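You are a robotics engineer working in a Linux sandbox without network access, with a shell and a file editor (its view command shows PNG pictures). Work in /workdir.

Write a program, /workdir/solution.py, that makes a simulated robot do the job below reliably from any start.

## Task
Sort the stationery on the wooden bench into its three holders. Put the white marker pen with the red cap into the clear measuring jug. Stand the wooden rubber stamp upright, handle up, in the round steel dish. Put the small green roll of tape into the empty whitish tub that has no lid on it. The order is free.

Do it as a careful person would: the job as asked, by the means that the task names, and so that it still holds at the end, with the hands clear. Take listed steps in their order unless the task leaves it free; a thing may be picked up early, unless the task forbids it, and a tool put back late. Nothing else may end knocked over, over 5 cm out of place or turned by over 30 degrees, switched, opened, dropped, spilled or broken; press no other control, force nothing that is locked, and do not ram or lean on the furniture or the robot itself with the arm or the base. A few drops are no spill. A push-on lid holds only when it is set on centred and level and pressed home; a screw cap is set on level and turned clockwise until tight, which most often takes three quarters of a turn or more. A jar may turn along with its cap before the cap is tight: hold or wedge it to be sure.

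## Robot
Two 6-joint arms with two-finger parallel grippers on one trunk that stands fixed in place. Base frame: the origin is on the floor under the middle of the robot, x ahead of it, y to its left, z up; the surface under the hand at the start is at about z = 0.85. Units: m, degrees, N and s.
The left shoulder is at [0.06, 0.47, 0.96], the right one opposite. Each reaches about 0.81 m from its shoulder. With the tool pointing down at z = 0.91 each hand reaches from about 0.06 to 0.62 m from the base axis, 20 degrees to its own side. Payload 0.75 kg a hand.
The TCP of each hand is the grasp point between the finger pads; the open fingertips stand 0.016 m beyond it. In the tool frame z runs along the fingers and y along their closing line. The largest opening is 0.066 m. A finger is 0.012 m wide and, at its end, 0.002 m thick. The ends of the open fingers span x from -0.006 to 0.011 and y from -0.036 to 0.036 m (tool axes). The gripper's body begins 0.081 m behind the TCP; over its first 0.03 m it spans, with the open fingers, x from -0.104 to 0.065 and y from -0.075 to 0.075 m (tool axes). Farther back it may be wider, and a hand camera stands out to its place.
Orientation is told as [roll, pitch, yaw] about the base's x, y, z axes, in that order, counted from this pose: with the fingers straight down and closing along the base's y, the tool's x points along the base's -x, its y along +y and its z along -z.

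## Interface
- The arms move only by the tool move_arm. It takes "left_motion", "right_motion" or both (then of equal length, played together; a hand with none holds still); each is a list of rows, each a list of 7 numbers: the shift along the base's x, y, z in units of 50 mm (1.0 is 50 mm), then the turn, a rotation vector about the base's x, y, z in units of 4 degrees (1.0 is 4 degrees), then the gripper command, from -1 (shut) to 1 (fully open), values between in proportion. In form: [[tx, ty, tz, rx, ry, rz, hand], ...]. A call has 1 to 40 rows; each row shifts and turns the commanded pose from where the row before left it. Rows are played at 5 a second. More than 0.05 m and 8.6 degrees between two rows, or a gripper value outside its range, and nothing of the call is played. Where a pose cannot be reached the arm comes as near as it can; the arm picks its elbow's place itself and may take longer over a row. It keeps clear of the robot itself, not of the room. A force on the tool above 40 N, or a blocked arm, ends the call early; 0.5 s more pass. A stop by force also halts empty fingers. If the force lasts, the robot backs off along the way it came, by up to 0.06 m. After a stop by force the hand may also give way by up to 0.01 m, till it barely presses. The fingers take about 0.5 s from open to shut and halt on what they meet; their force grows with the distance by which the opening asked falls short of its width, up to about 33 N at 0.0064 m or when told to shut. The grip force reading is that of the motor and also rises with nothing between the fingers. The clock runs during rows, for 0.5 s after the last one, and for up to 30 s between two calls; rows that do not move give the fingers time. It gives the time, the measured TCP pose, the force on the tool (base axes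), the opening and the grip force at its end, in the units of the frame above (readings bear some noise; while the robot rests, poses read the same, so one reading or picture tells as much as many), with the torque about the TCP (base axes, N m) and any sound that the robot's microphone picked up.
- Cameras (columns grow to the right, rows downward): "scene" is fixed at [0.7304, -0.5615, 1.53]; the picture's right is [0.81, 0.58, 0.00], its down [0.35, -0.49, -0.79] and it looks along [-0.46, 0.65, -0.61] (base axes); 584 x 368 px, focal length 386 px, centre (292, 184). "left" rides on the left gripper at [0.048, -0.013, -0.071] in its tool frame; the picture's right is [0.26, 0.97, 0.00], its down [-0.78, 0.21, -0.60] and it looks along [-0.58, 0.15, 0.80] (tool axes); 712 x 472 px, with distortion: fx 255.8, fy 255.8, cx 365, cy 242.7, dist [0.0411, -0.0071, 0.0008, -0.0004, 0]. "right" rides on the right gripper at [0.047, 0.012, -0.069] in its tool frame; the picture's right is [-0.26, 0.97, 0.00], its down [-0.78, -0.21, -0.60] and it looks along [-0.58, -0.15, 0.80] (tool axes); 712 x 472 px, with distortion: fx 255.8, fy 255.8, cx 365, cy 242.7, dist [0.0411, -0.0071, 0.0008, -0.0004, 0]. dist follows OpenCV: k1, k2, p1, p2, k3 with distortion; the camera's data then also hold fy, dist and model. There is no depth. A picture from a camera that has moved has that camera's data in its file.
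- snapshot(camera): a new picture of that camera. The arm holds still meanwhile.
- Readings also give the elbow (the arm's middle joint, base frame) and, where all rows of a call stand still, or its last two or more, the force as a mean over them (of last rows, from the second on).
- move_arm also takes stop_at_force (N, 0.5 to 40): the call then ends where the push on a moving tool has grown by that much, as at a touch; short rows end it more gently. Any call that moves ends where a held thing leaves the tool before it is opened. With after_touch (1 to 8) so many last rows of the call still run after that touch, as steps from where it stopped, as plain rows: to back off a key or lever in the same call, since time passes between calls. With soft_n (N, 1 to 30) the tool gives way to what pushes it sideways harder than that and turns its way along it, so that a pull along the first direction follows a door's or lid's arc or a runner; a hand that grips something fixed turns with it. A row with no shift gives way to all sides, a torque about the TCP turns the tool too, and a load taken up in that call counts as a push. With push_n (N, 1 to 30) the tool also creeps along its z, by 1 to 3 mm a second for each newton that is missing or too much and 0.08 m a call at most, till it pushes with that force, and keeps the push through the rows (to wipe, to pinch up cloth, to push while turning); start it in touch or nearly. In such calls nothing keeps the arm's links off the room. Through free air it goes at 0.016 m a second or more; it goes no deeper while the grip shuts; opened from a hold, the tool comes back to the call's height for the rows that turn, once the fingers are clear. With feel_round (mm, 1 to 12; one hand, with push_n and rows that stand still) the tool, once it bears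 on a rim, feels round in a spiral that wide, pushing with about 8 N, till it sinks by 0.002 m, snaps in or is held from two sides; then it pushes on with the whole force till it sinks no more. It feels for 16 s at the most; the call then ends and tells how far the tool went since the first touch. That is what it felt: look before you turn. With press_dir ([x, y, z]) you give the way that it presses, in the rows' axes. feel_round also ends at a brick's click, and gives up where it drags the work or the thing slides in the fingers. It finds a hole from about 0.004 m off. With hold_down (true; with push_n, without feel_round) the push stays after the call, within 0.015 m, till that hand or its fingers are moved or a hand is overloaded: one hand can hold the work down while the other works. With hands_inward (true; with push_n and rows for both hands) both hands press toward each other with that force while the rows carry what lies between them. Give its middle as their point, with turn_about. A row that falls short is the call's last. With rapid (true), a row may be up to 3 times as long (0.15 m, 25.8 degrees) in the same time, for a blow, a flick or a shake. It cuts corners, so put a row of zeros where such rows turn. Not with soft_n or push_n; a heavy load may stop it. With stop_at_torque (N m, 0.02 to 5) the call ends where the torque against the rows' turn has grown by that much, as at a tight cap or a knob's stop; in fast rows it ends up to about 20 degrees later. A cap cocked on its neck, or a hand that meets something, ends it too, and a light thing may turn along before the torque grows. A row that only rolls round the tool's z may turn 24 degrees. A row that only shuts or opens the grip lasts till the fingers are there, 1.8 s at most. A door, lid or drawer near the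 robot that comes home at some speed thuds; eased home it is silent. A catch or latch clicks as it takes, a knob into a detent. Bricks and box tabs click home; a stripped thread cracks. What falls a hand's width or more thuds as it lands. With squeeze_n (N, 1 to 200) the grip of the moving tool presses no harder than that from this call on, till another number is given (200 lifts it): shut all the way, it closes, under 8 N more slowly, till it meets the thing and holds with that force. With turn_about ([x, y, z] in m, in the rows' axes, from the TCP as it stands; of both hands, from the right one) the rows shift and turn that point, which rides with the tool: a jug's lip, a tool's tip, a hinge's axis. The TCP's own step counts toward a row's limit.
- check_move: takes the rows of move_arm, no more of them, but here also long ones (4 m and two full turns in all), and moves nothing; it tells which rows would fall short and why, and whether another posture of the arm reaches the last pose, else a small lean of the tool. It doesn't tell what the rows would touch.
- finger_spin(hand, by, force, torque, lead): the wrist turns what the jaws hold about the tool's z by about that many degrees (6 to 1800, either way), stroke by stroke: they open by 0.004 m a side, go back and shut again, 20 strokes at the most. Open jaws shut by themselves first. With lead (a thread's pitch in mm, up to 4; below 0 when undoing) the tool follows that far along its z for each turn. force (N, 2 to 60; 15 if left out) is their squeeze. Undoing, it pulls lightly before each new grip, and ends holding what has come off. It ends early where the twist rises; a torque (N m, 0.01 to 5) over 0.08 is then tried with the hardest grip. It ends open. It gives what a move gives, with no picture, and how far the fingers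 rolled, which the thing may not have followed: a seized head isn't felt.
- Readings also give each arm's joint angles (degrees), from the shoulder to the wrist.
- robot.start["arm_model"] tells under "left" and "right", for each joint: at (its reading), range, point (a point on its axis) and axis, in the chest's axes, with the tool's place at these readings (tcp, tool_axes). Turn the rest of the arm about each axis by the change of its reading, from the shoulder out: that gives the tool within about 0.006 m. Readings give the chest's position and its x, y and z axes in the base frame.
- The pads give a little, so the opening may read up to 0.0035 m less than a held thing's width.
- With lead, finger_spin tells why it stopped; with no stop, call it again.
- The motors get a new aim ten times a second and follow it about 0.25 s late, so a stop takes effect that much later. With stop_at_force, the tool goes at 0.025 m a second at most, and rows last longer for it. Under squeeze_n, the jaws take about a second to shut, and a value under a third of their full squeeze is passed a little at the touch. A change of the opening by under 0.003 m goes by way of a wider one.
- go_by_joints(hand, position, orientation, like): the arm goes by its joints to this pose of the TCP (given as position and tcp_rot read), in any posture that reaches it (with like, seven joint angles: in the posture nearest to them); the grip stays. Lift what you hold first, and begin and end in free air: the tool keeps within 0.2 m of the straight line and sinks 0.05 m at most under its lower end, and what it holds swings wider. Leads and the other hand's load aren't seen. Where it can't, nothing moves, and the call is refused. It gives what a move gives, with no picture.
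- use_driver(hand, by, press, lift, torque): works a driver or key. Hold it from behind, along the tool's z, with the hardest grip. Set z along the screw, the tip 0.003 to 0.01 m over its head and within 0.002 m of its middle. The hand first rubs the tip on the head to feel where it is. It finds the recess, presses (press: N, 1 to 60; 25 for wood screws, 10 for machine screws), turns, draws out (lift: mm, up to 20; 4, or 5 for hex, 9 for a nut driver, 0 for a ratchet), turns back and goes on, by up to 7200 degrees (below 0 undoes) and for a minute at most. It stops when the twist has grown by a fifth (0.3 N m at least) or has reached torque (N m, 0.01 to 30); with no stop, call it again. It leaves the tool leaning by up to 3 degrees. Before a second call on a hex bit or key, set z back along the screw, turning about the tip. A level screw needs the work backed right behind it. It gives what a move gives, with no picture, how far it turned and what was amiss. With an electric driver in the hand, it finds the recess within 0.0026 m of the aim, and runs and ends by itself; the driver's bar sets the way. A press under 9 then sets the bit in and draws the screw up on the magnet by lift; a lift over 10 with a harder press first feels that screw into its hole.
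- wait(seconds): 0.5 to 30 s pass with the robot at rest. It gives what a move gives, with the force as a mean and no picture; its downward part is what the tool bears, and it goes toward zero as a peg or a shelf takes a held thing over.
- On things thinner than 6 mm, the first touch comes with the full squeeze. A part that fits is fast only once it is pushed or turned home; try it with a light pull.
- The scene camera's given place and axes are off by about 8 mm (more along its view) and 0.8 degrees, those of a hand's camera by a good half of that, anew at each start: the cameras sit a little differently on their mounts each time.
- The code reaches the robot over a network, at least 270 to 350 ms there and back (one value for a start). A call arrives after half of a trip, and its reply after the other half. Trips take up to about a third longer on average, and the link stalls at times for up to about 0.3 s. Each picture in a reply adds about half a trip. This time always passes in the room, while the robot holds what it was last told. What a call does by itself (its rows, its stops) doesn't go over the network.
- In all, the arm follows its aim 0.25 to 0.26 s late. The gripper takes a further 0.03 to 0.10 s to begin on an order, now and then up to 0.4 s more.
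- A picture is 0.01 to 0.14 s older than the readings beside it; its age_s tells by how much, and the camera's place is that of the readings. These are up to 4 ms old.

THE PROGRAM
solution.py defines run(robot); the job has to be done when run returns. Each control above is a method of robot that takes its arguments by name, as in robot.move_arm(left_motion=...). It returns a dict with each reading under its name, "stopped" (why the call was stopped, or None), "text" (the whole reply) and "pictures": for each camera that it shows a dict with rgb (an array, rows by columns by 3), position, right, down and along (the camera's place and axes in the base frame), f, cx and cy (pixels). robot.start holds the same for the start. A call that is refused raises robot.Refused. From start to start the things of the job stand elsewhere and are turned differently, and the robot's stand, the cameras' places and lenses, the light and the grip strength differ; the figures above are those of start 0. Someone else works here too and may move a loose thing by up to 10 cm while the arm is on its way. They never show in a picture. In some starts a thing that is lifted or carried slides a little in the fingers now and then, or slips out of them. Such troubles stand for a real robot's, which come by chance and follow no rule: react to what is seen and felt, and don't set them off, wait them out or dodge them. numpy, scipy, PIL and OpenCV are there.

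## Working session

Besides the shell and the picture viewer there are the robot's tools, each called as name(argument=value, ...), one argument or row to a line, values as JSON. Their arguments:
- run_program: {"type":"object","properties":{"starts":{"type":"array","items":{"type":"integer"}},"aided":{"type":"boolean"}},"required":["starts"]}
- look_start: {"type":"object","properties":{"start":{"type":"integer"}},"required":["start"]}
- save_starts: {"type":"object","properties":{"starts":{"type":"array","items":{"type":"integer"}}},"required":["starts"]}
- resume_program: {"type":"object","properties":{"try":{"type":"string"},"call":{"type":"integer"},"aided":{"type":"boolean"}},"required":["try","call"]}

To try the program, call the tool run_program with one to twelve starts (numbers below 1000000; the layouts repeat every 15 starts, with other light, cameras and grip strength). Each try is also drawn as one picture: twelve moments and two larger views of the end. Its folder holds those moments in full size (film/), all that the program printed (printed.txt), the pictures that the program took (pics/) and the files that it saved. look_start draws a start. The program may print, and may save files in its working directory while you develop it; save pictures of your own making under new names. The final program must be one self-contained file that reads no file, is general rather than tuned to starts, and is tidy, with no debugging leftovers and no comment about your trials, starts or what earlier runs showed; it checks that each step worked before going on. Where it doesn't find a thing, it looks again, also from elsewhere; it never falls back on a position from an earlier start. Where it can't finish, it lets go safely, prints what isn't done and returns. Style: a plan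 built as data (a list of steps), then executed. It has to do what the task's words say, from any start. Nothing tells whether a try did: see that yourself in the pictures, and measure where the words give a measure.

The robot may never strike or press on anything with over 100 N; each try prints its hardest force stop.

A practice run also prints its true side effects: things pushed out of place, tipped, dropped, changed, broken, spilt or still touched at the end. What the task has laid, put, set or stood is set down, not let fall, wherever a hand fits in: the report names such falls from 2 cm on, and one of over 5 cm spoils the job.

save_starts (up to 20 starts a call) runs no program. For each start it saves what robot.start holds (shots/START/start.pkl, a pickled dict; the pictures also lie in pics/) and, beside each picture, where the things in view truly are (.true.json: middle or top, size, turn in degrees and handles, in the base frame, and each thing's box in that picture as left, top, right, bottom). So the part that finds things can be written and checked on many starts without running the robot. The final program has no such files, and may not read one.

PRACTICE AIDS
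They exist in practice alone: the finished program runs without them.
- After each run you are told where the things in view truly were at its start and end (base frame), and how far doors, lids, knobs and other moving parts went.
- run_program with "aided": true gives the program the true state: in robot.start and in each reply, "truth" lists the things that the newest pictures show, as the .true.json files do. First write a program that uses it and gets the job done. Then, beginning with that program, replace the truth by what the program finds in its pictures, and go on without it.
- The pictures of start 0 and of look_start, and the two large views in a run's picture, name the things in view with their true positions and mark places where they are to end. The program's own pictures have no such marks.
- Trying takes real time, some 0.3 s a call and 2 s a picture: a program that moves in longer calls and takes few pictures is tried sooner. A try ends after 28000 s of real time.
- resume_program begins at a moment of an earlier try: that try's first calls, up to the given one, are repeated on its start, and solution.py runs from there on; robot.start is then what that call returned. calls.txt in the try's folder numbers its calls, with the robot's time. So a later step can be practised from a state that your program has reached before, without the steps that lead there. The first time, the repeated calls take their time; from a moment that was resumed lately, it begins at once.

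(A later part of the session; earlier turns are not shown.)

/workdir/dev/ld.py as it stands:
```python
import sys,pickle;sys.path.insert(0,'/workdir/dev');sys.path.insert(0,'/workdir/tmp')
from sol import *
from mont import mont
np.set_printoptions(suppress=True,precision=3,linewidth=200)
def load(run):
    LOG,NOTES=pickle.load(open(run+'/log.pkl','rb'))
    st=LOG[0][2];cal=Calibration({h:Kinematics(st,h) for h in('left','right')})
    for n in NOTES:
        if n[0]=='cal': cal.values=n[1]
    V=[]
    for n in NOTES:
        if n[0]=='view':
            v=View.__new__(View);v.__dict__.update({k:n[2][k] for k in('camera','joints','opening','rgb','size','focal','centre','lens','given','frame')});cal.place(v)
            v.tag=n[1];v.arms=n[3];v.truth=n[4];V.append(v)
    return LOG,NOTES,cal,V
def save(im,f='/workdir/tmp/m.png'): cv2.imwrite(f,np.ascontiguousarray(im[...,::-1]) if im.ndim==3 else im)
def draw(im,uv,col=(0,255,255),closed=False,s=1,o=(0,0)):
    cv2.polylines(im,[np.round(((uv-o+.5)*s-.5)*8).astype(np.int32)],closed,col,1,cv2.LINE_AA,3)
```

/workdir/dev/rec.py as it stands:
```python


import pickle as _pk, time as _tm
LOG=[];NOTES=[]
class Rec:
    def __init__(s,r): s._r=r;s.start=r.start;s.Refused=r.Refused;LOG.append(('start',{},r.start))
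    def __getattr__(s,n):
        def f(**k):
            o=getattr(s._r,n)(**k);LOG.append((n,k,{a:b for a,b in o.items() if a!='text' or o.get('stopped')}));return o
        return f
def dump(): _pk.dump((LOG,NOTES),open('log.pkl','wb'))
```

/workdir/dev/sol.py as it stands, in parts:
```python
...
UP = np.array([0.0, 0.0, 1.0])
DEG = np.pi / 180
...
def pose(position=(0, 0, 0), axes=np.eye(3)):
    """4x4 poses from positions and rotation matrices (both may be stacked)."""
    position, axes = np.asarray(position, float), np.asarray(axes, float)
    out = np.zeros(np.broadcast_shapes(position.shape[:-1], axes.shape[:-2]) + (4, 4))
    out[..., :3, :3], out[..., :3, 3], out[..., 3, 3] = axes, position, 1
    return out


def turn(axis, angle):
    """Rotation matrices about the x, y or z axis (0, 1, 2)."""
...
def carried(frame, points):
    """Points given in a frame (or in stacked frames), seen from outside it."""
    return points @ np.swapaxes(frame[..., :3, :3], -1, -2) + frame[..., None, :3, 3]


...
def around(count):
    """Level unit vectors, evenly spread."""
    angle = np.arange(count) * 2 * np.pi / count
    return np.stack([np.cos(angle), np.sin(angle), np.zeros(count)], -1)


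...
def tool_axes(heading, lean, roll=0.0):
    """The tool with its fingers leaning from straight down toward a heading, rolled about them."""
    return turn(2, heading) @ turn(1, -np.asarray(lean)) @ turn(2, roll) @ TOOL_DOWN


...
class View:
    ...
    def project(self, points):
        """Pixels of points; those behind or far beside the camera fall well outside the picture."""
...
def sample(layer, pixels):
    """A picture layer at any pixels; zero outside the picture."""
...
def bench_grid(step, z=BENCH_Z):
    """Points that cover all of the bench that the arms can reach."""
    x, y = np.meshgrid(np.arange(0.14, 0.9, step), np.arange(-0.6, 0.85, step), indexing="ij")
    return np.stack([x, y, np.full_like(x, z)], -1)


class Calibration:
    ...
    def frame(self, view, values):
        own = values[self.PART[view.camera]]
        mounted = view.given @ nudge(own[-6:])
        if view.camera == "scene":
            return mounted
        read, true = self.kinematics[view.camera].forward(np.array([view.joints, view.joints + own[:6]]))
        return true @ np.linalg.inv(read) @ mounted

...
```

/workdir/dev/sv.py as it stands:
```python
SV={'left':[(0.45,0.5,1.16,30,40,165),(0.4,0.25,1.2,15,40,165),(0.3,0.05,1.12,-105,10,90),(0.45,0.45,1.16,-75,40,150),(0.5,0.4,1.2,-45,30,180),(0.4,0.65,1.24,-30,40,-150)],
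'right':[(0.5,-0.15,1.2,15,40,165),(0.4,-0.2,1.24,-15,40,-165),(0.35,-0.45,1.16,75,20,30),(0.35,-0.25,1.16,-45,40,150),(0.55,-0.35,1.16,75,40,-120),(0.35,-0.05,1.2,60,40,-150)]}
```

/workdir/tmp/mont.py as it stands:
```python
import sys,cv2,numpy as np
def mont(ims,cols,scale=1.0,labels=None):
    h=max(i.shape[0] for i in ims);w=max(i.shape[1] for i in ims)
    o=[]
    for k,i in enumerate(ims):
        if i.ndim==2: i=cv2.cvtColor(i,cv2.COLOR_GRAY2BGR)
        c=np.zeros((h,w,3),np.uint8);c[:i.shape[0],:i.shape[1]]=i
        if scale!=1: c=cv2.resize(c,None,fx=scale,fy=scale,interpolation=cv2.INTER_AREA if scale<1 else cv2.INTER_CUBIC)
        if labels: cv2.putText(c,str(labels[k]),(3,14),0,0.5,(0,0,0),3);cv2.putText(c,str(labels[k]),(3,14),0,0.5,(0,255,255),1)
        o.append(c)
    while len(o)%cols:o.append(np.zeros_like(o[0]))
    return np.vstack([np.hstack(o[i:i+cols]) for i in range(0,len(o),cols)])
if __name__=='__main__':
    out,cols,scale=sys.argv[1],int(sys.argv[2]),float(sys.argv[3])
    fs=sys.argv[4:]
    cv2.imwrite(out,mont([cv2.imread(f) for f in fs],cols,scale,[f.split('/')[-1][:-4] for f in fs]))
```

run_program(
  starts=[0,1,2,5,6,7,8,9,10,11,12,13],
  aided=true,
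)

```text
start 0: the program ran to its end; ended at 92 s after 34 calls; force stops 0; side effects: none; picture: runs/006_start0/film.png
truly, at the start (base frame, m): marker pen middle [0.318, 0.266, 0.859], turned 164.0 degrees; sample jug middle [0.512, 0.149, 0.922], turned -172.0 degrees; tested stamp middle [0.247, -0.022, 0.889], turned 58.0 degrees; parts dish top [0.615, -0.027, 0.864], turned 169.0 degrees; insulating tape middle [0.259, -0.114, 0.859], turned -106.0 degrees; returns tub middle [0.459, -0.22, 0.9], turned 97.0 degrees; parts scale tare button middle [0.564, 0.455, 0.869], slid to -0.0 (shut 0.0, open 0.002)
truly, at the end (base frame, m): marker pen middle [0.318, 0.266, 0.859], turned 164.0 degrees; sample jug middle [0.512, 0.149, 0.922], turned -172.0 degrees; tested stamp middle [0.247, -0.022, 0.889], turned 58.0 degrees; parts dish top [0.615, -0.027, 0.864], turned 169.0 degrees; insulating tape middle [0.259, -0.114, 0.859], turned -106.0 degrees; returns tub middle [0.459, -0.22, 0.9], turned 97.0 degrees
truly, parts that move: parts scale tare button slides from 0 (shut) to 2 (open) mm: -0 at the start, -0 to -0 on the way, -0 at the end
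0.13 60 [6, 6, 1]

start 1: the program ran to its end; ended at 91 s after 34 calls; force stops 0; side effects: none; picture: runs/006_start1/film.png
truly, at the start (base frame, m): marker pen middle [0.396, 0.193, 0.859], turned -89.0 degrees; sample jug middle [0.656, 0.241, 0.922], turned 163.0 degrees; tested stamp middle [0.308, 0.051, 0.889], turned -10.0 degrees; parts dish top [0.654, 0.045, 0.864], turned 169.0 degrees; insulating tape middle [0.339, -0.124, 0.859], turned -155.0 degrees; returns tub middle [0.49, -0.234, 0.9], turned -163.0 degrees
truly, at the end (base frame, m): marker pen middle [0.396, 0.193, 0.859], turned -89.0 degrees; sample jug middle [0.656, 0.241, 0.922], turned 163.0 degrees; tested stamp middle [0.308, 0.051, 0.889], turned -10.0 degrees; parts dish top [0.654, 0.045, 0.864], turned 169.0 degrees; insulating tape middle [0.339, -0.124, 0.859], turned -155.0 degrees; returns tub middle [0.49, -0.234, 0.9], turned -163.0 degrees; parts scale tare button middle [0.614, 0.505, 0.869], slid to -0.0 (shut 0.0, open 0.002)
truly, parts that move: parts scale tare button slides from 0 (shut) to 2 (open) mm: -0 at the start, -0 to -0 on the way, -0 at the end
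0.16 55 [6, 6, 1]

start 2: the program ran to its end; ended at 93 s after 34 calls; force stops 0; side effects: none; picture: runs/006_start2/film.png
truly, at the start (base frame, m): marker pen middle [0.285, 0.151, 0.859], turned -155.0 degrees; sample jug middle [0.515, 0.19, 0.922], turned 0.0 degrees; tested stamp middle [0.441, -0.024, 0.889], turned 56.0 degrees; parts dish top [0.568, 0.024, 0.864], turned 87.0 degrees; insulating tape middle [0.264, -0.105, 0.859], turned 114.0 degrees; returns tub middle [0.516, -0.14, 0.9], turned -170.0 degrees; parts scale tare button middle [0.564, 0.455, 0.869], slid to -0.0 (shut 0.0, open 0.002)
truly, at the end (base frame, m): marker pen middle [0.285, 0.151, 0.859], turned -155.0 degrees; sample jug middle [0.515, 0.19, 0.922], turned 0.0 degrees; tested stamp middle [0.441, -0.024, 0.889], turned 56.0 degrees; parts dish top [0.568, 0.024, 0.864], turned 87.0 degrees; insulating tape middle [0.264, -0.105, 0.859], turned 114.0 degrees; returns tub middle [0.516, -0.14, 0.9], turned -170.0 degrees
truly, parts that move: parts scale tare button slides from 0 (shut) to 2 (open) mm: -0 at the start, -0 to -0 on the way, -0 at the end
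0.15 63 [6, 6, 1]

start 5: the program ran to its end; ended at 95 s after 34 calls; force stops 0; side effects: none; picture: runs/006_start5/film.png
truly, at the start (base frame, m): marker pen middle [0.242, 0.043, 0.859], turned -124.0 degrees; sample jug middle [0.539, 0.124, 0.922], turned 10.0 degrees; tested stamp middle [0.255, -0.062, 0.889], turned -2.0 degrees; parts dish top [0.635, -0.073, 0.864], turned -180.0 degrees; insulating tape middle [0.415, -0.255, 0.859], turned -130.0 degrees; returns tub middle [0.428, -0.039, 0.9], turned 92.0 degrees
truly, at the end (base frame, m): marker pen middle [0.242, 0.043, 0.859], turned -124.0 degrees; sample jug middle [0.539, 0.124, 0.922], turned 10.0 degrees; tested stamp middle [0.255, -0.062, 0.889], turned -2.0 degrees; parts dish top [0.635, -0.073, 0.864], turned -180.0 degrees; insulating tape middle [0.415, -0.255, 0.859], turned -130.0 degrees; returns tub middle [0.428, -0.039, 0.9], turned 92.0 degrees; parts scale tare button middle [0.564, 0.455, 0.869], slid to -0.0 (shut 0.0, open 0.002)
truly, parts that move: parts scale tare button slides from 0 (shut) to 2 (open) mm: -0 at the start, -0 to -0 on the way, -0 at the end
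0.2 57 [6, 6, 1]

start 6: the program ran to its end; ended at 93 s after 34 calls; force stops 0; side effects: none; picture: runs/006_start6/film.png
truly, at the start (base frame, m): marker pen middle [0.32, 0.581, 0.859], turned 86.0 degrees; sample jug middle [0.599, 0.529, 0.922], turned -167.0 degrees; tested stamp middle [0.391, 0.296, 0.889], turned 131.0 degrees; parts dish top [0.659, 0.358, 0.864], turned -4.0 degrees; insulating tape middle [0.314, 0.106, 0.859], turned -11.0 degrees; returns tub middle [0.501, 0.069, 0.9], turned 92.0 degrees
truly, at the end (base frame, m): marker pen middle [0.32, 0.581, 0.859], turned 86.0 degrees; sample jug middle [0.599, 0.529, 0.922], turned -167.0 degrees; tested stamp middle [0.391, 0.296, 0.889], turned 131.0 degrees; parts dish top [0.659, 0.358, 0.864], turned -4.0 degrees; insulating tape middle [0.314, 0.106, 0.859], turned -11.0 degrees; returns tub middle [0.501, 0.069, 0.9], turned 92.0 degrees
truly, parts that move: top tool cabinet drawer slides from 0 (shut) to 375 (open) mm: 0 at the start, 0 to 0 on the way, 0 at the end; second tool cabinet drawer slides from 0 (shut) to 375 (open) mm: 0 at the start, 0 to 0 on the way, 0 at the end
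0.13 49 [6, 6, 1]

start 7: the program ran to its end; ended at 94 s after 34 calls; force stops 0; side effects: none; picture: runs/006_start7/film.png
truly, at the start (base frame, m): marker pen middle [0.271, 0.205, 0.859], turned 38.0 degrees; sample jug middle [0.501, 0.282, 0.922], turned 176.0 degrees; tested stamp middle [0.232, 0.093, 0.889], turned 9.0 degrees; parts dish top [0.641, 0.083, 0.864], turned -179.0 degrees; insulating tape middle [0.314, -0.125, 0.859], turned 111.0 degrees; returns tub middle [0.476, -0.152, 0.9], turned 13.0 degrees
truly, at the end (base frame, m): marker pen middle [0.271, 0.205, 0.859], turned 38.0 degrees; sample jug middle [0.501, 0.282, 0.922], turned 176.0 degrees; tested stamp middle [0.232, 0.093, 0.889], turned 9.0 degrees; parts dish top [0.641, 0.083, 0.864], turned -179.0 degrees; insulating tape middle [0.314, -0.125, 0.859], turned 111.0 degrees; returns tub middle [0.476, -0.152, 0.9], turned 13.0 degrees; cross screwdriver middle [0.62, 0.41, 0.865], turned 2.0 degrees
truly, parts that move: parts scale tare button slides from 0 (shut) to 2 (open) mm: -0 at the start, -0 to -0 on the way, -0 at the end
0.13 56 [6, 6, 1]

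start 8: the program ran to its end; ended at 92 s after 34 calls; force stops 0; side effects: none; picture: runs/006_start8/film.png
truly, at the start (base frame, m): marker pen middle [0.258, 0.092, 0.859], turned -89.0 degrees; sample jug middle [0.386, 0.168, 0.922], turned 3.0 degrees; tested stamp middle [0.225, -0.069, 0.889], turned -31.0 degrees; parts dish top [0.509, -0.032, 0.864], turned -169.0 degrees; insulating tape middle [0.271, -0.304, 0.859], turned 158.0 degrees; returns tub middle [0.445, -0.332, 0.9], turned 64.0 degrees; parts scale tare button middle [0.564, 0.405, 0.869], slid to -0.0 (shut 0.0, open 0.002)
truly, at the end (base frame, m): marker pen middle [0.258, 0.092, 0.859], turned -89.0 degrees; sample jug middle [0.386, 0.168, 0.922], turned 3.0 degrees; tested stamp middle [0.225, -0.069, 0.889], turned -31.0 degrees; parts dish top [0.509, -0.032, 0.864], turned -169.0 degrees; insulating tape middle [0.271, -0.304, 0.859], turned 158.0 degrees; returns tub middle [0.445, -0.332, 0.9], turned 64.0 degrees; parts scale tare button middle [0.564, 0.405, 0.869], slid to -0.0 (shut 0.0, open 0.002)
truly, parts that move: parts scale tare button slides from 0 (shut) to 2 (open) mm: -0 at the start, -0 to -0 on the way, -0 at the end
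0.14 63 [6, 6, 1]

start 9: the program ran to its end; ended at 95 s after 34 calls; force stops 0; side effects: none; picture: runs/006_start9/film.png
truly, at the start (base frame, m): marker pen middle [0.267, 0.221, 0.859], turned 111.0 degrees; sample jug middle [0.434, 0.275, 0.922], turned 90.0 degrees; tested stamp middle [0.28, -0.029, 0.889], turned 2.0 degrees; parts dish top [0.54, -0.035, 0.864], turned 21.0 degrees; insulating tape middle [0.382, -0.194, 0.859], turned 85.0 degrees; returns tub middle [0.394, -0.326, 0.9], turned 13.0 degrees; parts scale tare button middle [0.564, 0.405, 0.869], slid to -0.0 (shut 0.0, open 0.002); steel parts dish middle [0.54, -0.035, 0.871], turned 21.0 degrees
truly, at the end (base frame, m): marker pen middle [0.267, 0.221, 0.859], turned 111.0 degrees; sample jug middle [0.434, 0.275, 0.922], turned 90.0 degrees; tested stamp middle [0.28, -0.029, 0.889], turned 2.0 degrees; parts dish top [0.54, -0.035, 0.864], turned 21.0 degrees; insulating tape middle [0.382, -0.194, 0.859], turned 85.0 degrees; returns tub middle [0.394, -0.326, 0.9], turned 13.0 degrees; parts scale tare button middle [0.564, 0.405, 0.869], slid to -0.0 (shut 0.0, open 0.002)
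truly, parts that move: parts scale tare button slides from 0 (shut) to 2 (open) mm: -0 at the start, -0 to -0 on the way, -0 at the end
0.15 62 [6, 6, 1]

start 10: the program ran to its end; ended at 95 s after 34 calls; force stops 0; side effects: none; picture: runs/006_start10/film.png
truly, at the start (base frame, m): marker pen middle [0.398, 0.214, 0.859], turned -130.0 degrees; sample jug middle [0.571, 0.16, 0.922], turned -39.0 degrees; tested stamp middle [0.442, -0.003, 0.889], turned -59.0 degrees; parts dish top [0.576, -0.061, 0.864], turned -168.0 degrees; insulating tape middle [0.266, -0.236, 0.859], turned 80.0 degrees; returns tub middle [0.433, -0.281, 0.9], turned 122.0 degrees; parts scale tare button middle [0.564, 0.455, 0.869], slid to -0.0 (shut 0.0, open 0.002); steel parts dish middle [0.576, -0.061, 0.871], turned -168.0 degrees
truly, at the end (base frame, m): marker pen middle [0.398, 0.214, 0.859], turned -130.0 degrees; sample jug middle [0.571, 0.16, 0.922], turned -39.0 degrees; tested stamp middle [0.442, -0.003, 0.889], turned -59.0 degrees; parts dish top [0.576, -0.061, 0.864], turned -168.0 degrees; insulating tape middle [0.266, -0.236, 0.859], turned 80.0 degrees; returns tub middle [0.433, -0.281, 0.9], turned 122.0 degrees
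truly, parts that move: parts scale tare button slides from 0 (shut) to 2 (open) mm: -0 at the start, -0 to -0 on the way, -0 at the end
0.12 56 [6, 6, 1]

start 11: the program ran to its end; ended at 93 s after 34 calls; force stops 0; side effects: none; picture: runs/006_start11/film.png
truly, at the start (base frame, m): marker pen middle [0.348, 0.095, 0.859], turned -90.0 degrees; sample jug middle [0.603, 0.112, 0.922], turned -2.0 degrees; tested stamp middle [0.387, -0.056, 0.889], turned 103.0 degrees; parts dish top [0.503, -0.061, 0.864], turned -175.0 degrees; insulating tape middle [0.232, -0.316, 0.859], turned 58.0 degrees; returns tub middle [0.479, -0.212, 0.9], turned -83.0 degrees; steel parts dish middle [0.503, -0.061, 0.871], turned -175.0 degrees; parts scale tare button middle [0.564, 0.405, 0.869], slid to -0.0 (shut 0.0, open 0.002)
truly, at the end (base frame, m): marker pen middle [0.348, 0.095, 0.859], turned -90.0 degrees; sample jug middle [0.603, 0.112, 0.922], turned -2.0 degrees; tested stamp middle [0.387, -0.056, 0.889], turned 103.0 degrees; parts dish top [0.503, -0.061, 0.864], turned -175.0 degrees; insulating tape middle [0.232, -0.316, 0.859], turned 58.0 degrees; returns tub middle [0.479, -0.212, 0.9], turned -83.0 degrees; parts scale tare button middle [0.564, 0.405, 0.869], slid to -0.0 (shut 0.0, open 0.002)
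truly, parts that move: parts scale tare button slides from 0 (shut) to 2 (open) mm: -0 at the start, -0 to -0 on the way, -0 at the end
0.14 54 [6, 6, 1]

start 12: the program ran to its end; ended at 93 s after 34 calls; force stops 0; side effects: none; picture: runs/006_start12/film.png
truly, at the start (base frame, m): marker pen middle [0.369, 0.322, 0.859], turned -30.0 degrees; sample jug middle [0.569, 0.338, 0.922], turned -15.0 degrees; tested stamp middle [0.341, 0.111, 0.889], turned 6.0 degrees; parts dish top [0.71, 0.169, 0.864], turned 178.0 degrees; insulating tape middle [0.42, -0.06, 0.859], turned 159.0 degrees; returns tub middle [0.555, -0.02, 0.9], turned 68.0 degrees
truly, at the end (base frame, m): marker pen middle [0.369, 0.322, 0.859], turned -30.0 degrees; sample jug middle [0.569, 0.338, 0.922], turned -15.0 degrees; tested stamp middle [0.341, 0.111, 0.889], turned 6.0 degrees; parts dish top [0.71, 0.169, 0.864], turned 178.0 degrees; insulating tape middle [0.42, -0.06, 0.859], turned 159.0 degrees; returns tub middle [0.555, -0.02, 0.9], turned 68.0 degrees
truly, parts that move: parts scale tare button slides from 0 (shut) to 2 (open) mm: -0 at the start, -0 to -0 on the way, -0 at the end
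0.14 42 [6, 6, 1]

start 13: the program ran to its end; ended at 96 s after 34 calls; force stops 0; side effects: none; picture: runs/006_start13/film.png
truly, at the start (base frame, m): marker pen middle [0.39, 0.211, 0.859], turned 125.0 degrees; sample jug middle [0.54, 0.159, 0.922], turned 3.0 degrees; tested stamp middle [0.403, -0.056, 0.889], turned -55.0 degrees; parts dish top [0.59, -0.068, 0.864], turned -170.0 degrees; insulating tape middle [0.365, -0.157, 0.859], turned -66.0 degrees; returns tub middle [0.494, -0.267, 0.9], turned -112.0 degrees; parts scale tare button middle [0.614, 0.405, 0.869], slid to -0.0 (shut 0.0, open 0.002)
truly, at the end (base frame, m): marker pen middle [0.39, 0.211, 0.859], turned 125.0 degrees; sample jug middle [0.54, 0.159, 0.922], turned 3.0 degrees; tested stamp middle [0.403, -0.056, 0.889], turned -55.0 degrees; parts dish top [0.59, -0.068, 0.864], turned -170.0 degrees; insulating tape middle [0.365, -0.157, 0.859], turned -66.0 degrees; returns tub middle [0.494, -0.267, 0.9], turned -112.0 degrees
truly, parts that move: parts scale tare button slides from 0 (shut) to 2 (open) mm: -0 at the start, -0 to -0 on the way, -0 at the end
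0.16 56 [6, 6, 1]
```

```bash
cd /workdir
cat > tmp/feat.py <<'E'
import sys;sys.path.insert(0,'/workdir/dev')
from ld import *
o=[]
for s,k in((1,2),(5,8),(9,12),(13,2),(12,5),(7,0)):
    LOG,NOTES,cal,V=load(f'runs/006_start{s}');v=V[k]
    f=np.log(cv2.GaussianBlur(v.rgb.astype(np.float32),(0,0),.8)+6)
    c1=f[...,0]-f[...,2];c2=f[...,1]-(f[...,0]*.55+f[...,2]*.45);L=f.mean(2)
    uv=v.project(bench_grid(.01)[10:55,25:110]).reshape(-1,2);a,b,l=sample(c1,uv),sample(c2,uv),sample(L,uv);m=(a>.3)&(l>4)
    w1,w2=np.median(a[m]),np.median(b[m]);print(s,w1,w2,np.median(l[m]))
    A=cv2.applyColorMap(np.clip(128+(c1-w1)*180,0,255).astype(np.uint8),cv2.COLORMAP_TURBO)[...,::-1]
    o+=[v.rgb,A]
save(mont(o,4,.62))
E
python3 tmp/feat.py
```

```text
1 0.5605662 0.04255833 5.0921097
5 0.47724992 0.0121412175 5.1333933
9 0.5499534 0.03178537 5.086767
13 0.5264049 0.042761106 5.103054
12 0.55845 0.03129806 4.875715
7 0.5692105 0.02404572 5.06478
```

View /workdir/tmp/m.png

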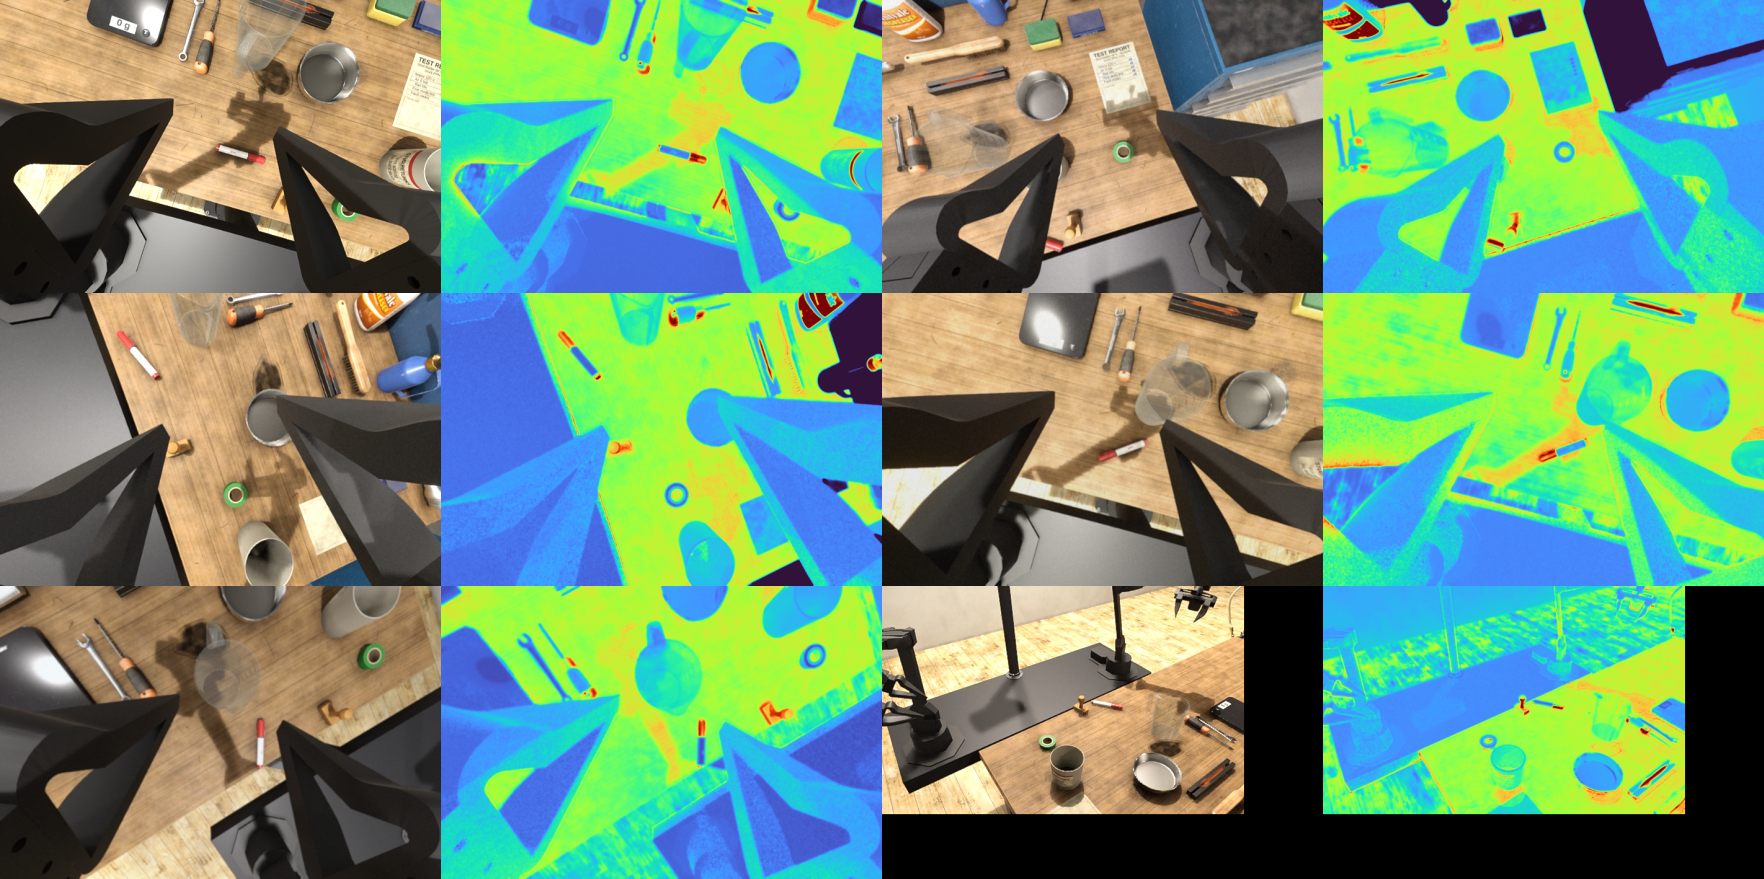

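```bash
cd /workdir; cat > parts/15_shapes.py <<'E'


# ---------------------------------------------------------------- shapes

def lathed(*rings, count=32):
    """Corners of a solid of revolution about z, from its (radius, height) rings."""
    return np.vstack([around(count) * radius + UP * z for radius, z in rings])


def block(xs, ys, zs, step=1.0):
    """Points on the faces of a box, no farther apart than step."""
    lines = [np.linspace(low, high, int((high - low) / step) + 2) for low, high in (xs, ys, zs)]
    points = np.stack(np.meshgrid(*lines), -1).reshape(-1, 3)
    return points[((points == points.min(0)) | (points == points.max(0))).any(1)]


def segment_distance(points, first, second):
    first, way = np.asarray(first), np.subtract(second, first)
    offset = points - first
    offset = offset - np.clip(offset @ way / (way @ way), 0, 1)[..., None] * way
    return np.sqrt(np.einsum("...i,...i", offset, offset))


@dataclass(eq=False)
class Shape:
    """What a thing looks like and what room it takes, in its own frame (z along its axis)."""

    name: str
    pieces: list            # convex pieces as (corners, colour); the first one is searched for
    least_score: float      # of its outline in the pictures, to count as seen
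    rests: list = field(default_factory=lambda: [pose()])    # its poses on a level surface
    shells: list = field(default_factory=list)    # (radius, z) to (radius, z), and half thickness
    rods: list = field(default_factory=list)      # point to point, and radius
    is_round: bool = False

    @cached_property
    def corners(self):
        return np.vstack([corners for corners, _ in self.pieces])

    def distance(self, points):
        profile = np.stack([np.hypot(points[..., 0], points[..., 1]), points[..., 2]], -1)
        return np.min([segment_distance(profile, a, b) - half for a, b, half in self.shells]
                      + [segment_distance(points, a, b) - radius for a, b, radius in self.rods], axis=0)


MARKER = Shape(
    "marker",
    [(lathed((0.0095, 0.024), (0.0095, 0.064), (0.007, 0.0675), count=16), "red"),
     (lathed((0.0087, -0.058), (0.0087, 0.022), count=16), "white"),
     (lathed((0.006, -0.0675), (0.008, -0.059), count=16), "red")], 0.35,
    rests=[pose(UP * 0.009, turn(1, 90 * DEG))],
    rods=[((0, 0, -0.06), (0, 0, 0.06), 0.0095)])
STAMP = Shape(
    "stamp",
    [(lathed((0.0078, 0.05), (0.0135, 0.057), (0.015, 0.065), (0.014, 0.072), (0.0105, 0.078), count=24), "ochre"),
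     (lathed((0.0085, 0.02), (0.0072, 0.05), count=16), "ochre"),
     (block((-0.031, 0.031), (-0.015, 0.015), (0.003, 0.02)), "ochre")], 0.16,
    rests=[pose(), pose(UP * 0.015, turn(0, 90 * DEG)), pose(UP * 0.034, turn(1, 107 * DEG))],
    rods=[((0, 0, 0.02), (0, 0, 0.05), 0.008), ((0, 0, 0.063), (0, 0, 0.065), 0.015),
          ((-0.023, -0.006, 0.01), (0.023, -0.006, 0.01), 0.011), ((-0.023, 0.006, 0.01), (0.023, 0.006, 0.01), 0.011)])
TAPE = Shape(
    "tape",
    [(lathed((0.031, 0), (0.031, 0.019)), "green")], 0.4,
    rests=[pose(), pose(UP * 0.031, turn(1, 90 * DEG))],
    shells=[((0.0243, 0.006), (0.0243, 0.013), 0.0068)], is_round=True)
JUG = Shape(
    "jug",
    [(lathed((0.048, 0), (0.058, 0.142)), "haze"),
     (block((0.058, 0.102), (-0.01, 0.01), (0.122, 0.13)), "haze"),
     (block((0.09, 0.102), (-0.01, 0.01), (0.05, 0.125)), "haze")], 0.16,
    shells=[((0.047, 0), (0.057, 0.143), 0.0015)],
    rods=[((0.068, 0, 0.122), (0.094, 0, 0.122), 0.012), ((0.094, 0, 0.122), (0.096, 0, 0.05), 0.012),
          ((-0.058, 0, 0.125), (-0.067, 0, 0.141), 0.004)])
DISH = Shape(
    "dish",
    [(lathed((0.075, 0.041)), "grey")], 0.45,
    shells=[((0.058, 0.003), (0.073, 0.04), 0.002)], is_round=True)
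TUB = Shape(
    "tub",
    [(lathed((0.046, 0), (0.0525, 0.1)), "grey")], 0.45,
    shells=[((0.045, 0), (0.0513, 0.099), 0.0012)], is_round=True)
SHAPES = [TUB, DISH, JUG, TAPE, MARKER, STAMP]

FULL_OPENING = 0.066
# Sections of a finger: z, half its width, and its inner and outer face from where the tip grips.
FINGER = np.array([(0.016, 0.006, 0.0, 0.003), (0.0, 0.0095, 0.002, 0.009), (-0.02, 0.016, 0.003, 0.018),
                   (-0.04, 0.023, 0.005, 0.025), (-0.051, 0.028, 0.006, 0.027), (-0.06, 0.021, 0.005, 0.027),
                   (-0.074, 0.02, 0.005, 0.027)])
# Boxes in the tool's frame: the fingers' rail, the bracket and the box on it, the motor, the camera.
HAND_BOXES = [((-0.036, 0.021), (-0.076, 0.076), (-0.11, -0.075)),
              ((-0.06, -0.036), (-0.015, 0.015), (-0.135, -0.095)),
              ((-0.122, -0.06), (-0.028, 0.028), (-0.155, -0.081)),
              ((-0.03, 0.03), (-0.035, 0.035), (-0.22, -0.11)),
              ((0.021, 0.065), (-0.03, 0.03), (-0.11, -0.066))]
ARM_RADIUS = 0.045


def finger_points(opening, side):
    """Points along the four edges of one finger."""
    z = np.unique(np.concatenate([FINGER[:, 0], np.arange(-0.07, 0.016, 0.006)]))
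    half, inner, outer = (np.interp(z, FINGER[::-1, 0], FINGER[::-1, k]) for k in (1, 2, 3))
    return np.vstack([np.column_stack([edge * half, side * (opening / 2 + face), z])
                      for edge in (-1, 1) for face in (inner, outer)])
E
sed -i '/^FULL_OPENING = 0.066$/,+2d' parts/50_arm.py; head -8 parts/50_arm.py
cat > parts/30_find.py <<'E'


# ---------------------------------------------------------------- finding things

def ramp(values, low, high):
    return np.clip((values - low) / (high - low), 0, 1).astype(np.float32)


def tints(rgb):
    """Warmth, greenness and lightness of each pixel, on a logarithmic scale."""
    red, green, blue = np.moveaxis(np.log(cv2.GaussianBlur(rgb.astype(np.float32), (0, 0), 0.7) + 6), -1, 0)
    return np.dstack([red - blue, green - 0.55 * red - 0.45 * blue, (red + green + blue) / 3])


def fill_outline(mask, view, corners):
    pixels = view.project(corners)
    if ((corners - view.eye) @ view.frame[:3, 2]).max() > 0:
        cv2.fillConvexPoly(mask, cv2.convexHull(np.round(pixels).astype(np.int32)), 1)


class Sight:
    """A calibrated picture as layers of the colours that matter, without what the robot hides."""

    def __init__(self, view, arms):
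        self.view = view
        hidden = np.zeros(view.rgb.shape[:2], np.uint8)
        for hand, (elbow, wrist, tool, opening) in arms.items():
            parts = [finger_points(opening, side) for side in (-1, 1)]
            if hand != view.camera:
                parts += [block(*box) for box in HAND_BOXES]
                ball = lathed((0.7, -0.7), (1, 0), (0.7, 0.7), count=8) * ARM_RADIUS
                shoulder = arms[hand].shoulder
                for ends in ((shoulder, elbow), (elbow, wrist)):
                    fill_outline(hidden, view, np.vstack([ball + end for end in ends]))
            for part in parts:
                fill_outline(hidden, view, carried(tool, part))
        margin = 5 if view.camera == "scene" else 13
        self.free = 1 - cv2.dilate(hidden, np.ones((margin, margin))).astype(np.float32)
        self.tints = tints(view.rgb)
E
python3 - <<'E'
import sys;sys.path.insert(0,'/workdir/dev')
from ld import *
for s in(1,5,12):
    LOG,NOTES,cal,V=load(f'runs/006_start{s}');o=[]
    for v in V:
        f=np.log(cv2.GaussianBlur(v.rgb.astype(np.float32),(0,0),.8)+6)
        c1=f[...,0]-f[...,2];c2=f[...,1]-(f[...,0]*.55+f[...,2]*.45);L=f.mean(2)
        uv=v.project(bench_grid(.01)[10:55,25:110]).reshape(-1,2);a,b,l=sample(c1,uv),sample(c2,uv),sample(L,uv);m=(a>.3)&(l>4)
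        o.append((np.median(a[m]),np.median(b[m]),np.median(l[m])))
    print(np.round(np.array(o).T,2))
E
```

```text
# ---------------------------------------------------------------- moving the arms

class Arm:
    """Moves one arm through true joint angles, making up for its offsets and its friction."""

    def __init__(self, robot, hand, calibration):
[[0.49 0.55 0.56 0.58 0.55 0.57 0.56 0.52 0.56 0.56 0.57 0.53 0.56 0.49 0.57 0.57]
 [0.06 0.04 0.04 0.05 0.04 0.04 0.05 0.03 0.04 0.04 0.04 0.03 0.04 0.06 0.05 0.04]
 [5.03 5.1  5.09 4.95 5.16 5.04 5.08 5.12 5.03 5.1  5.1  5.07 5.06 5.03 4.99 5.01]]
[[0.41 0.58 0.56 0.58 0.56 0.57 0.57 0.46 0.48 0.48 0.49 0.46 0.49 0.41 0.58 0.47]
 [0.01 0.01 0.   0.01 0.01 0.   0.01 0.01 0.01 0.01 0.01 0.01 0.01 0.01 0.01 0.02]
 [5.21 5.1  5.13 5.05 5.22 5.1  5.07 5.12 5.13 5.21 5.17 5.17 5.16 5.21 5.16 5.31]]
[[0.47 0.56 0.56 0.56 0.54 0.56 0.55 0.56 0.59 0.59 0.59 0.57 0.6  0.47 0.56 0.6 ]
 [0.02 0.03 0.03 0.03 0.03 0.03 0.03 0.01 0.01 0.01 0.01 0.01 0.01 0.02 0.03 0.01]
 [5.09 4.84 4.85 4.82 4.91 4.88 4.93 4.94 4.9  5.   4.96 4.93 4.93 5.09 4.96 4.94]]
```

```bash
cd /workdir && ls -la . parts dev runs
```

```text
.:
total 60
drwxr-xr-x  9 agent agent  4096 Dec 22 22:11 .
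drwxr-xr-x 22 root  root   4096 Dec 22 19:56 ..
drwxr-xr-x  3 agent agent  4096 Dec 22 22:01 dev
drwxr-xr-x  2 agent agent  4096 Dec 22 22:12 parts
drwxr-xr-x  2 agent agent  4096 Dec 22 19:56 pics
drwxr-xr-x 20 agent agent  4096 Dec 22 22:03 runs
drwxr-xr-x 22 agent agent  4096 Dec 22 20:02 shots
-rw-r--r--  1 agent agent 19585 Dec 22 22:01 solution.py
drwxr-xr-x  3 agent agent  4096 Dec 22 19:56 start0
drwxr-xr-x  2 agent agent  4096 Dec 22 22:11 tmp

dev:
total 80
drwxr-xr-x 3 agent agent  4096 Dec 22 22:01 .
drwxr-xr-x 9 agent agent  4096 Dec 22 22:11 ..
drwxr-xr-x 2 agent agent  4096 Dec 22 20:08 __pycache__
-rw-r--r-- 1 agent agent   311 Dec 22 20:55 build.py
-rw-r--r-- 1 agent agent  1607 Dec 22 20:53 cam.py
-rw-r--r-- 1 agent agent  2411 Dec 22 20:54 fitk.py
-rw-r--r-- 1 agent agent  1977 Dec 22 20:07 kin.py
-rw-r--r-- 1 agent agent   968 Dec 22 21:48 ld.py
-rw-r--r-- 1 agent agent  3593 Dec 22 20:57 opt_survey.py
-rw-r--r-- 1 agent agent   402 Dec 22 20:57 rec.py
-rw-r--r-- 1 agent agent  3864 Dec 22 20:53 sfm.py
-rw-r--r-- 1 agent agent 17660 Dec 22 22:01 sol.py
-rw-r--r-- 1 agent agent   351 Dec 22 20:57 sv.py
-rw-r--r-- 1 agent agent  3169 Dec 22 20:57 x1.py
-rw-r--r-- 1 agent agent  2328 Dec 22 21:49 x2.py
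-rw-r--r-- 1 agent agent  1523 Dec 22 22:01 x3.py

parts:
total 44
drwxr-xr-x 2 agent agent 4096 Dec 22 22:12 .
drwxr-xr-x 9 agent agent 4096 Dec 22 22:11 ..
-rw-r--r-- 1 agent agent  742 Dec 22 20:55 00_head.py
-rw-r--r-- 1 agent agent 5144 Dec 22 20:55 10_geom.py
-rw-r--r-- 1 agent agent 5129 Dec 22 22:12 15_shapes.py
-rw-r--r-- 1 agent agent 7876 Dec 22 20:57 20_view.py
-rw-r--r-- 1 agent agent 1740 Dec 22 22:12 30_find.py
-rw-r--r-- 1 agent agent 3875 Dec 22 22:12 50_arm.py

runs:
total 80
drwxr-xr-x 20 agent agent 4096 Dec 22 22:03 .
drwxr-xr-x  9 agent agent 4096 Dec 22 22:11 ..
drwxr-xr-x  4 agent agent 4096 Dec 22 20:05 002_start0
drwxr-xr-x  4 agent agent 4096 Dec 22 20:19 003_start0
drwxr-xr-x  4 agent agent 4096 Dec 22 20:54 003_start15
drwxr-xr-x  4 agent agent 4096 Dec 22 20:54 003_start30
drwxr-xr-x  4 agent agent 4096 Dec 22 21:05 004_start3
drwxr-xr-x  4 agent agent 4096 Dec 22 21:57 005_start4
drwxr-xr-x  4 agent agent 4096 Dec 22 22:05 006_start0
drwxr-xr-x  4 agent agent 4096 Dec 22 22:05 006_start1
drwxr-xr-x  4 agent agent 4096 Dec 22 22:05 006_start10
drwxr-xr-x  4 agent agent 4096 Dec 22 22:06 006_start11
drwxr-xr-x  4 agent agent 4096 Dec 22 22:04 006_start12
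drwxr-xr-x  4 agent agent 4096 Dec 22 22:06 006_start13
drwxr-xr-x  4 agent agent 4096 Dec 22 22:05 006_start2
drwxr-xr-x  4 agent agent 4096 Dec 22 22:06 006_start5
drwxr-xr-x  4 agent agent 4096 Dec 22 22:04 006_start6
drwxr-xr-x  4 agent agent 4096 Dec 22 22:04 006_start7
drwxr-xr-x  4 agent agent 4096 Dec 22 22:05 006_start8
drwxr-xr-x  4 agent agent 4096 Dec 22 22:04 006_start9
```

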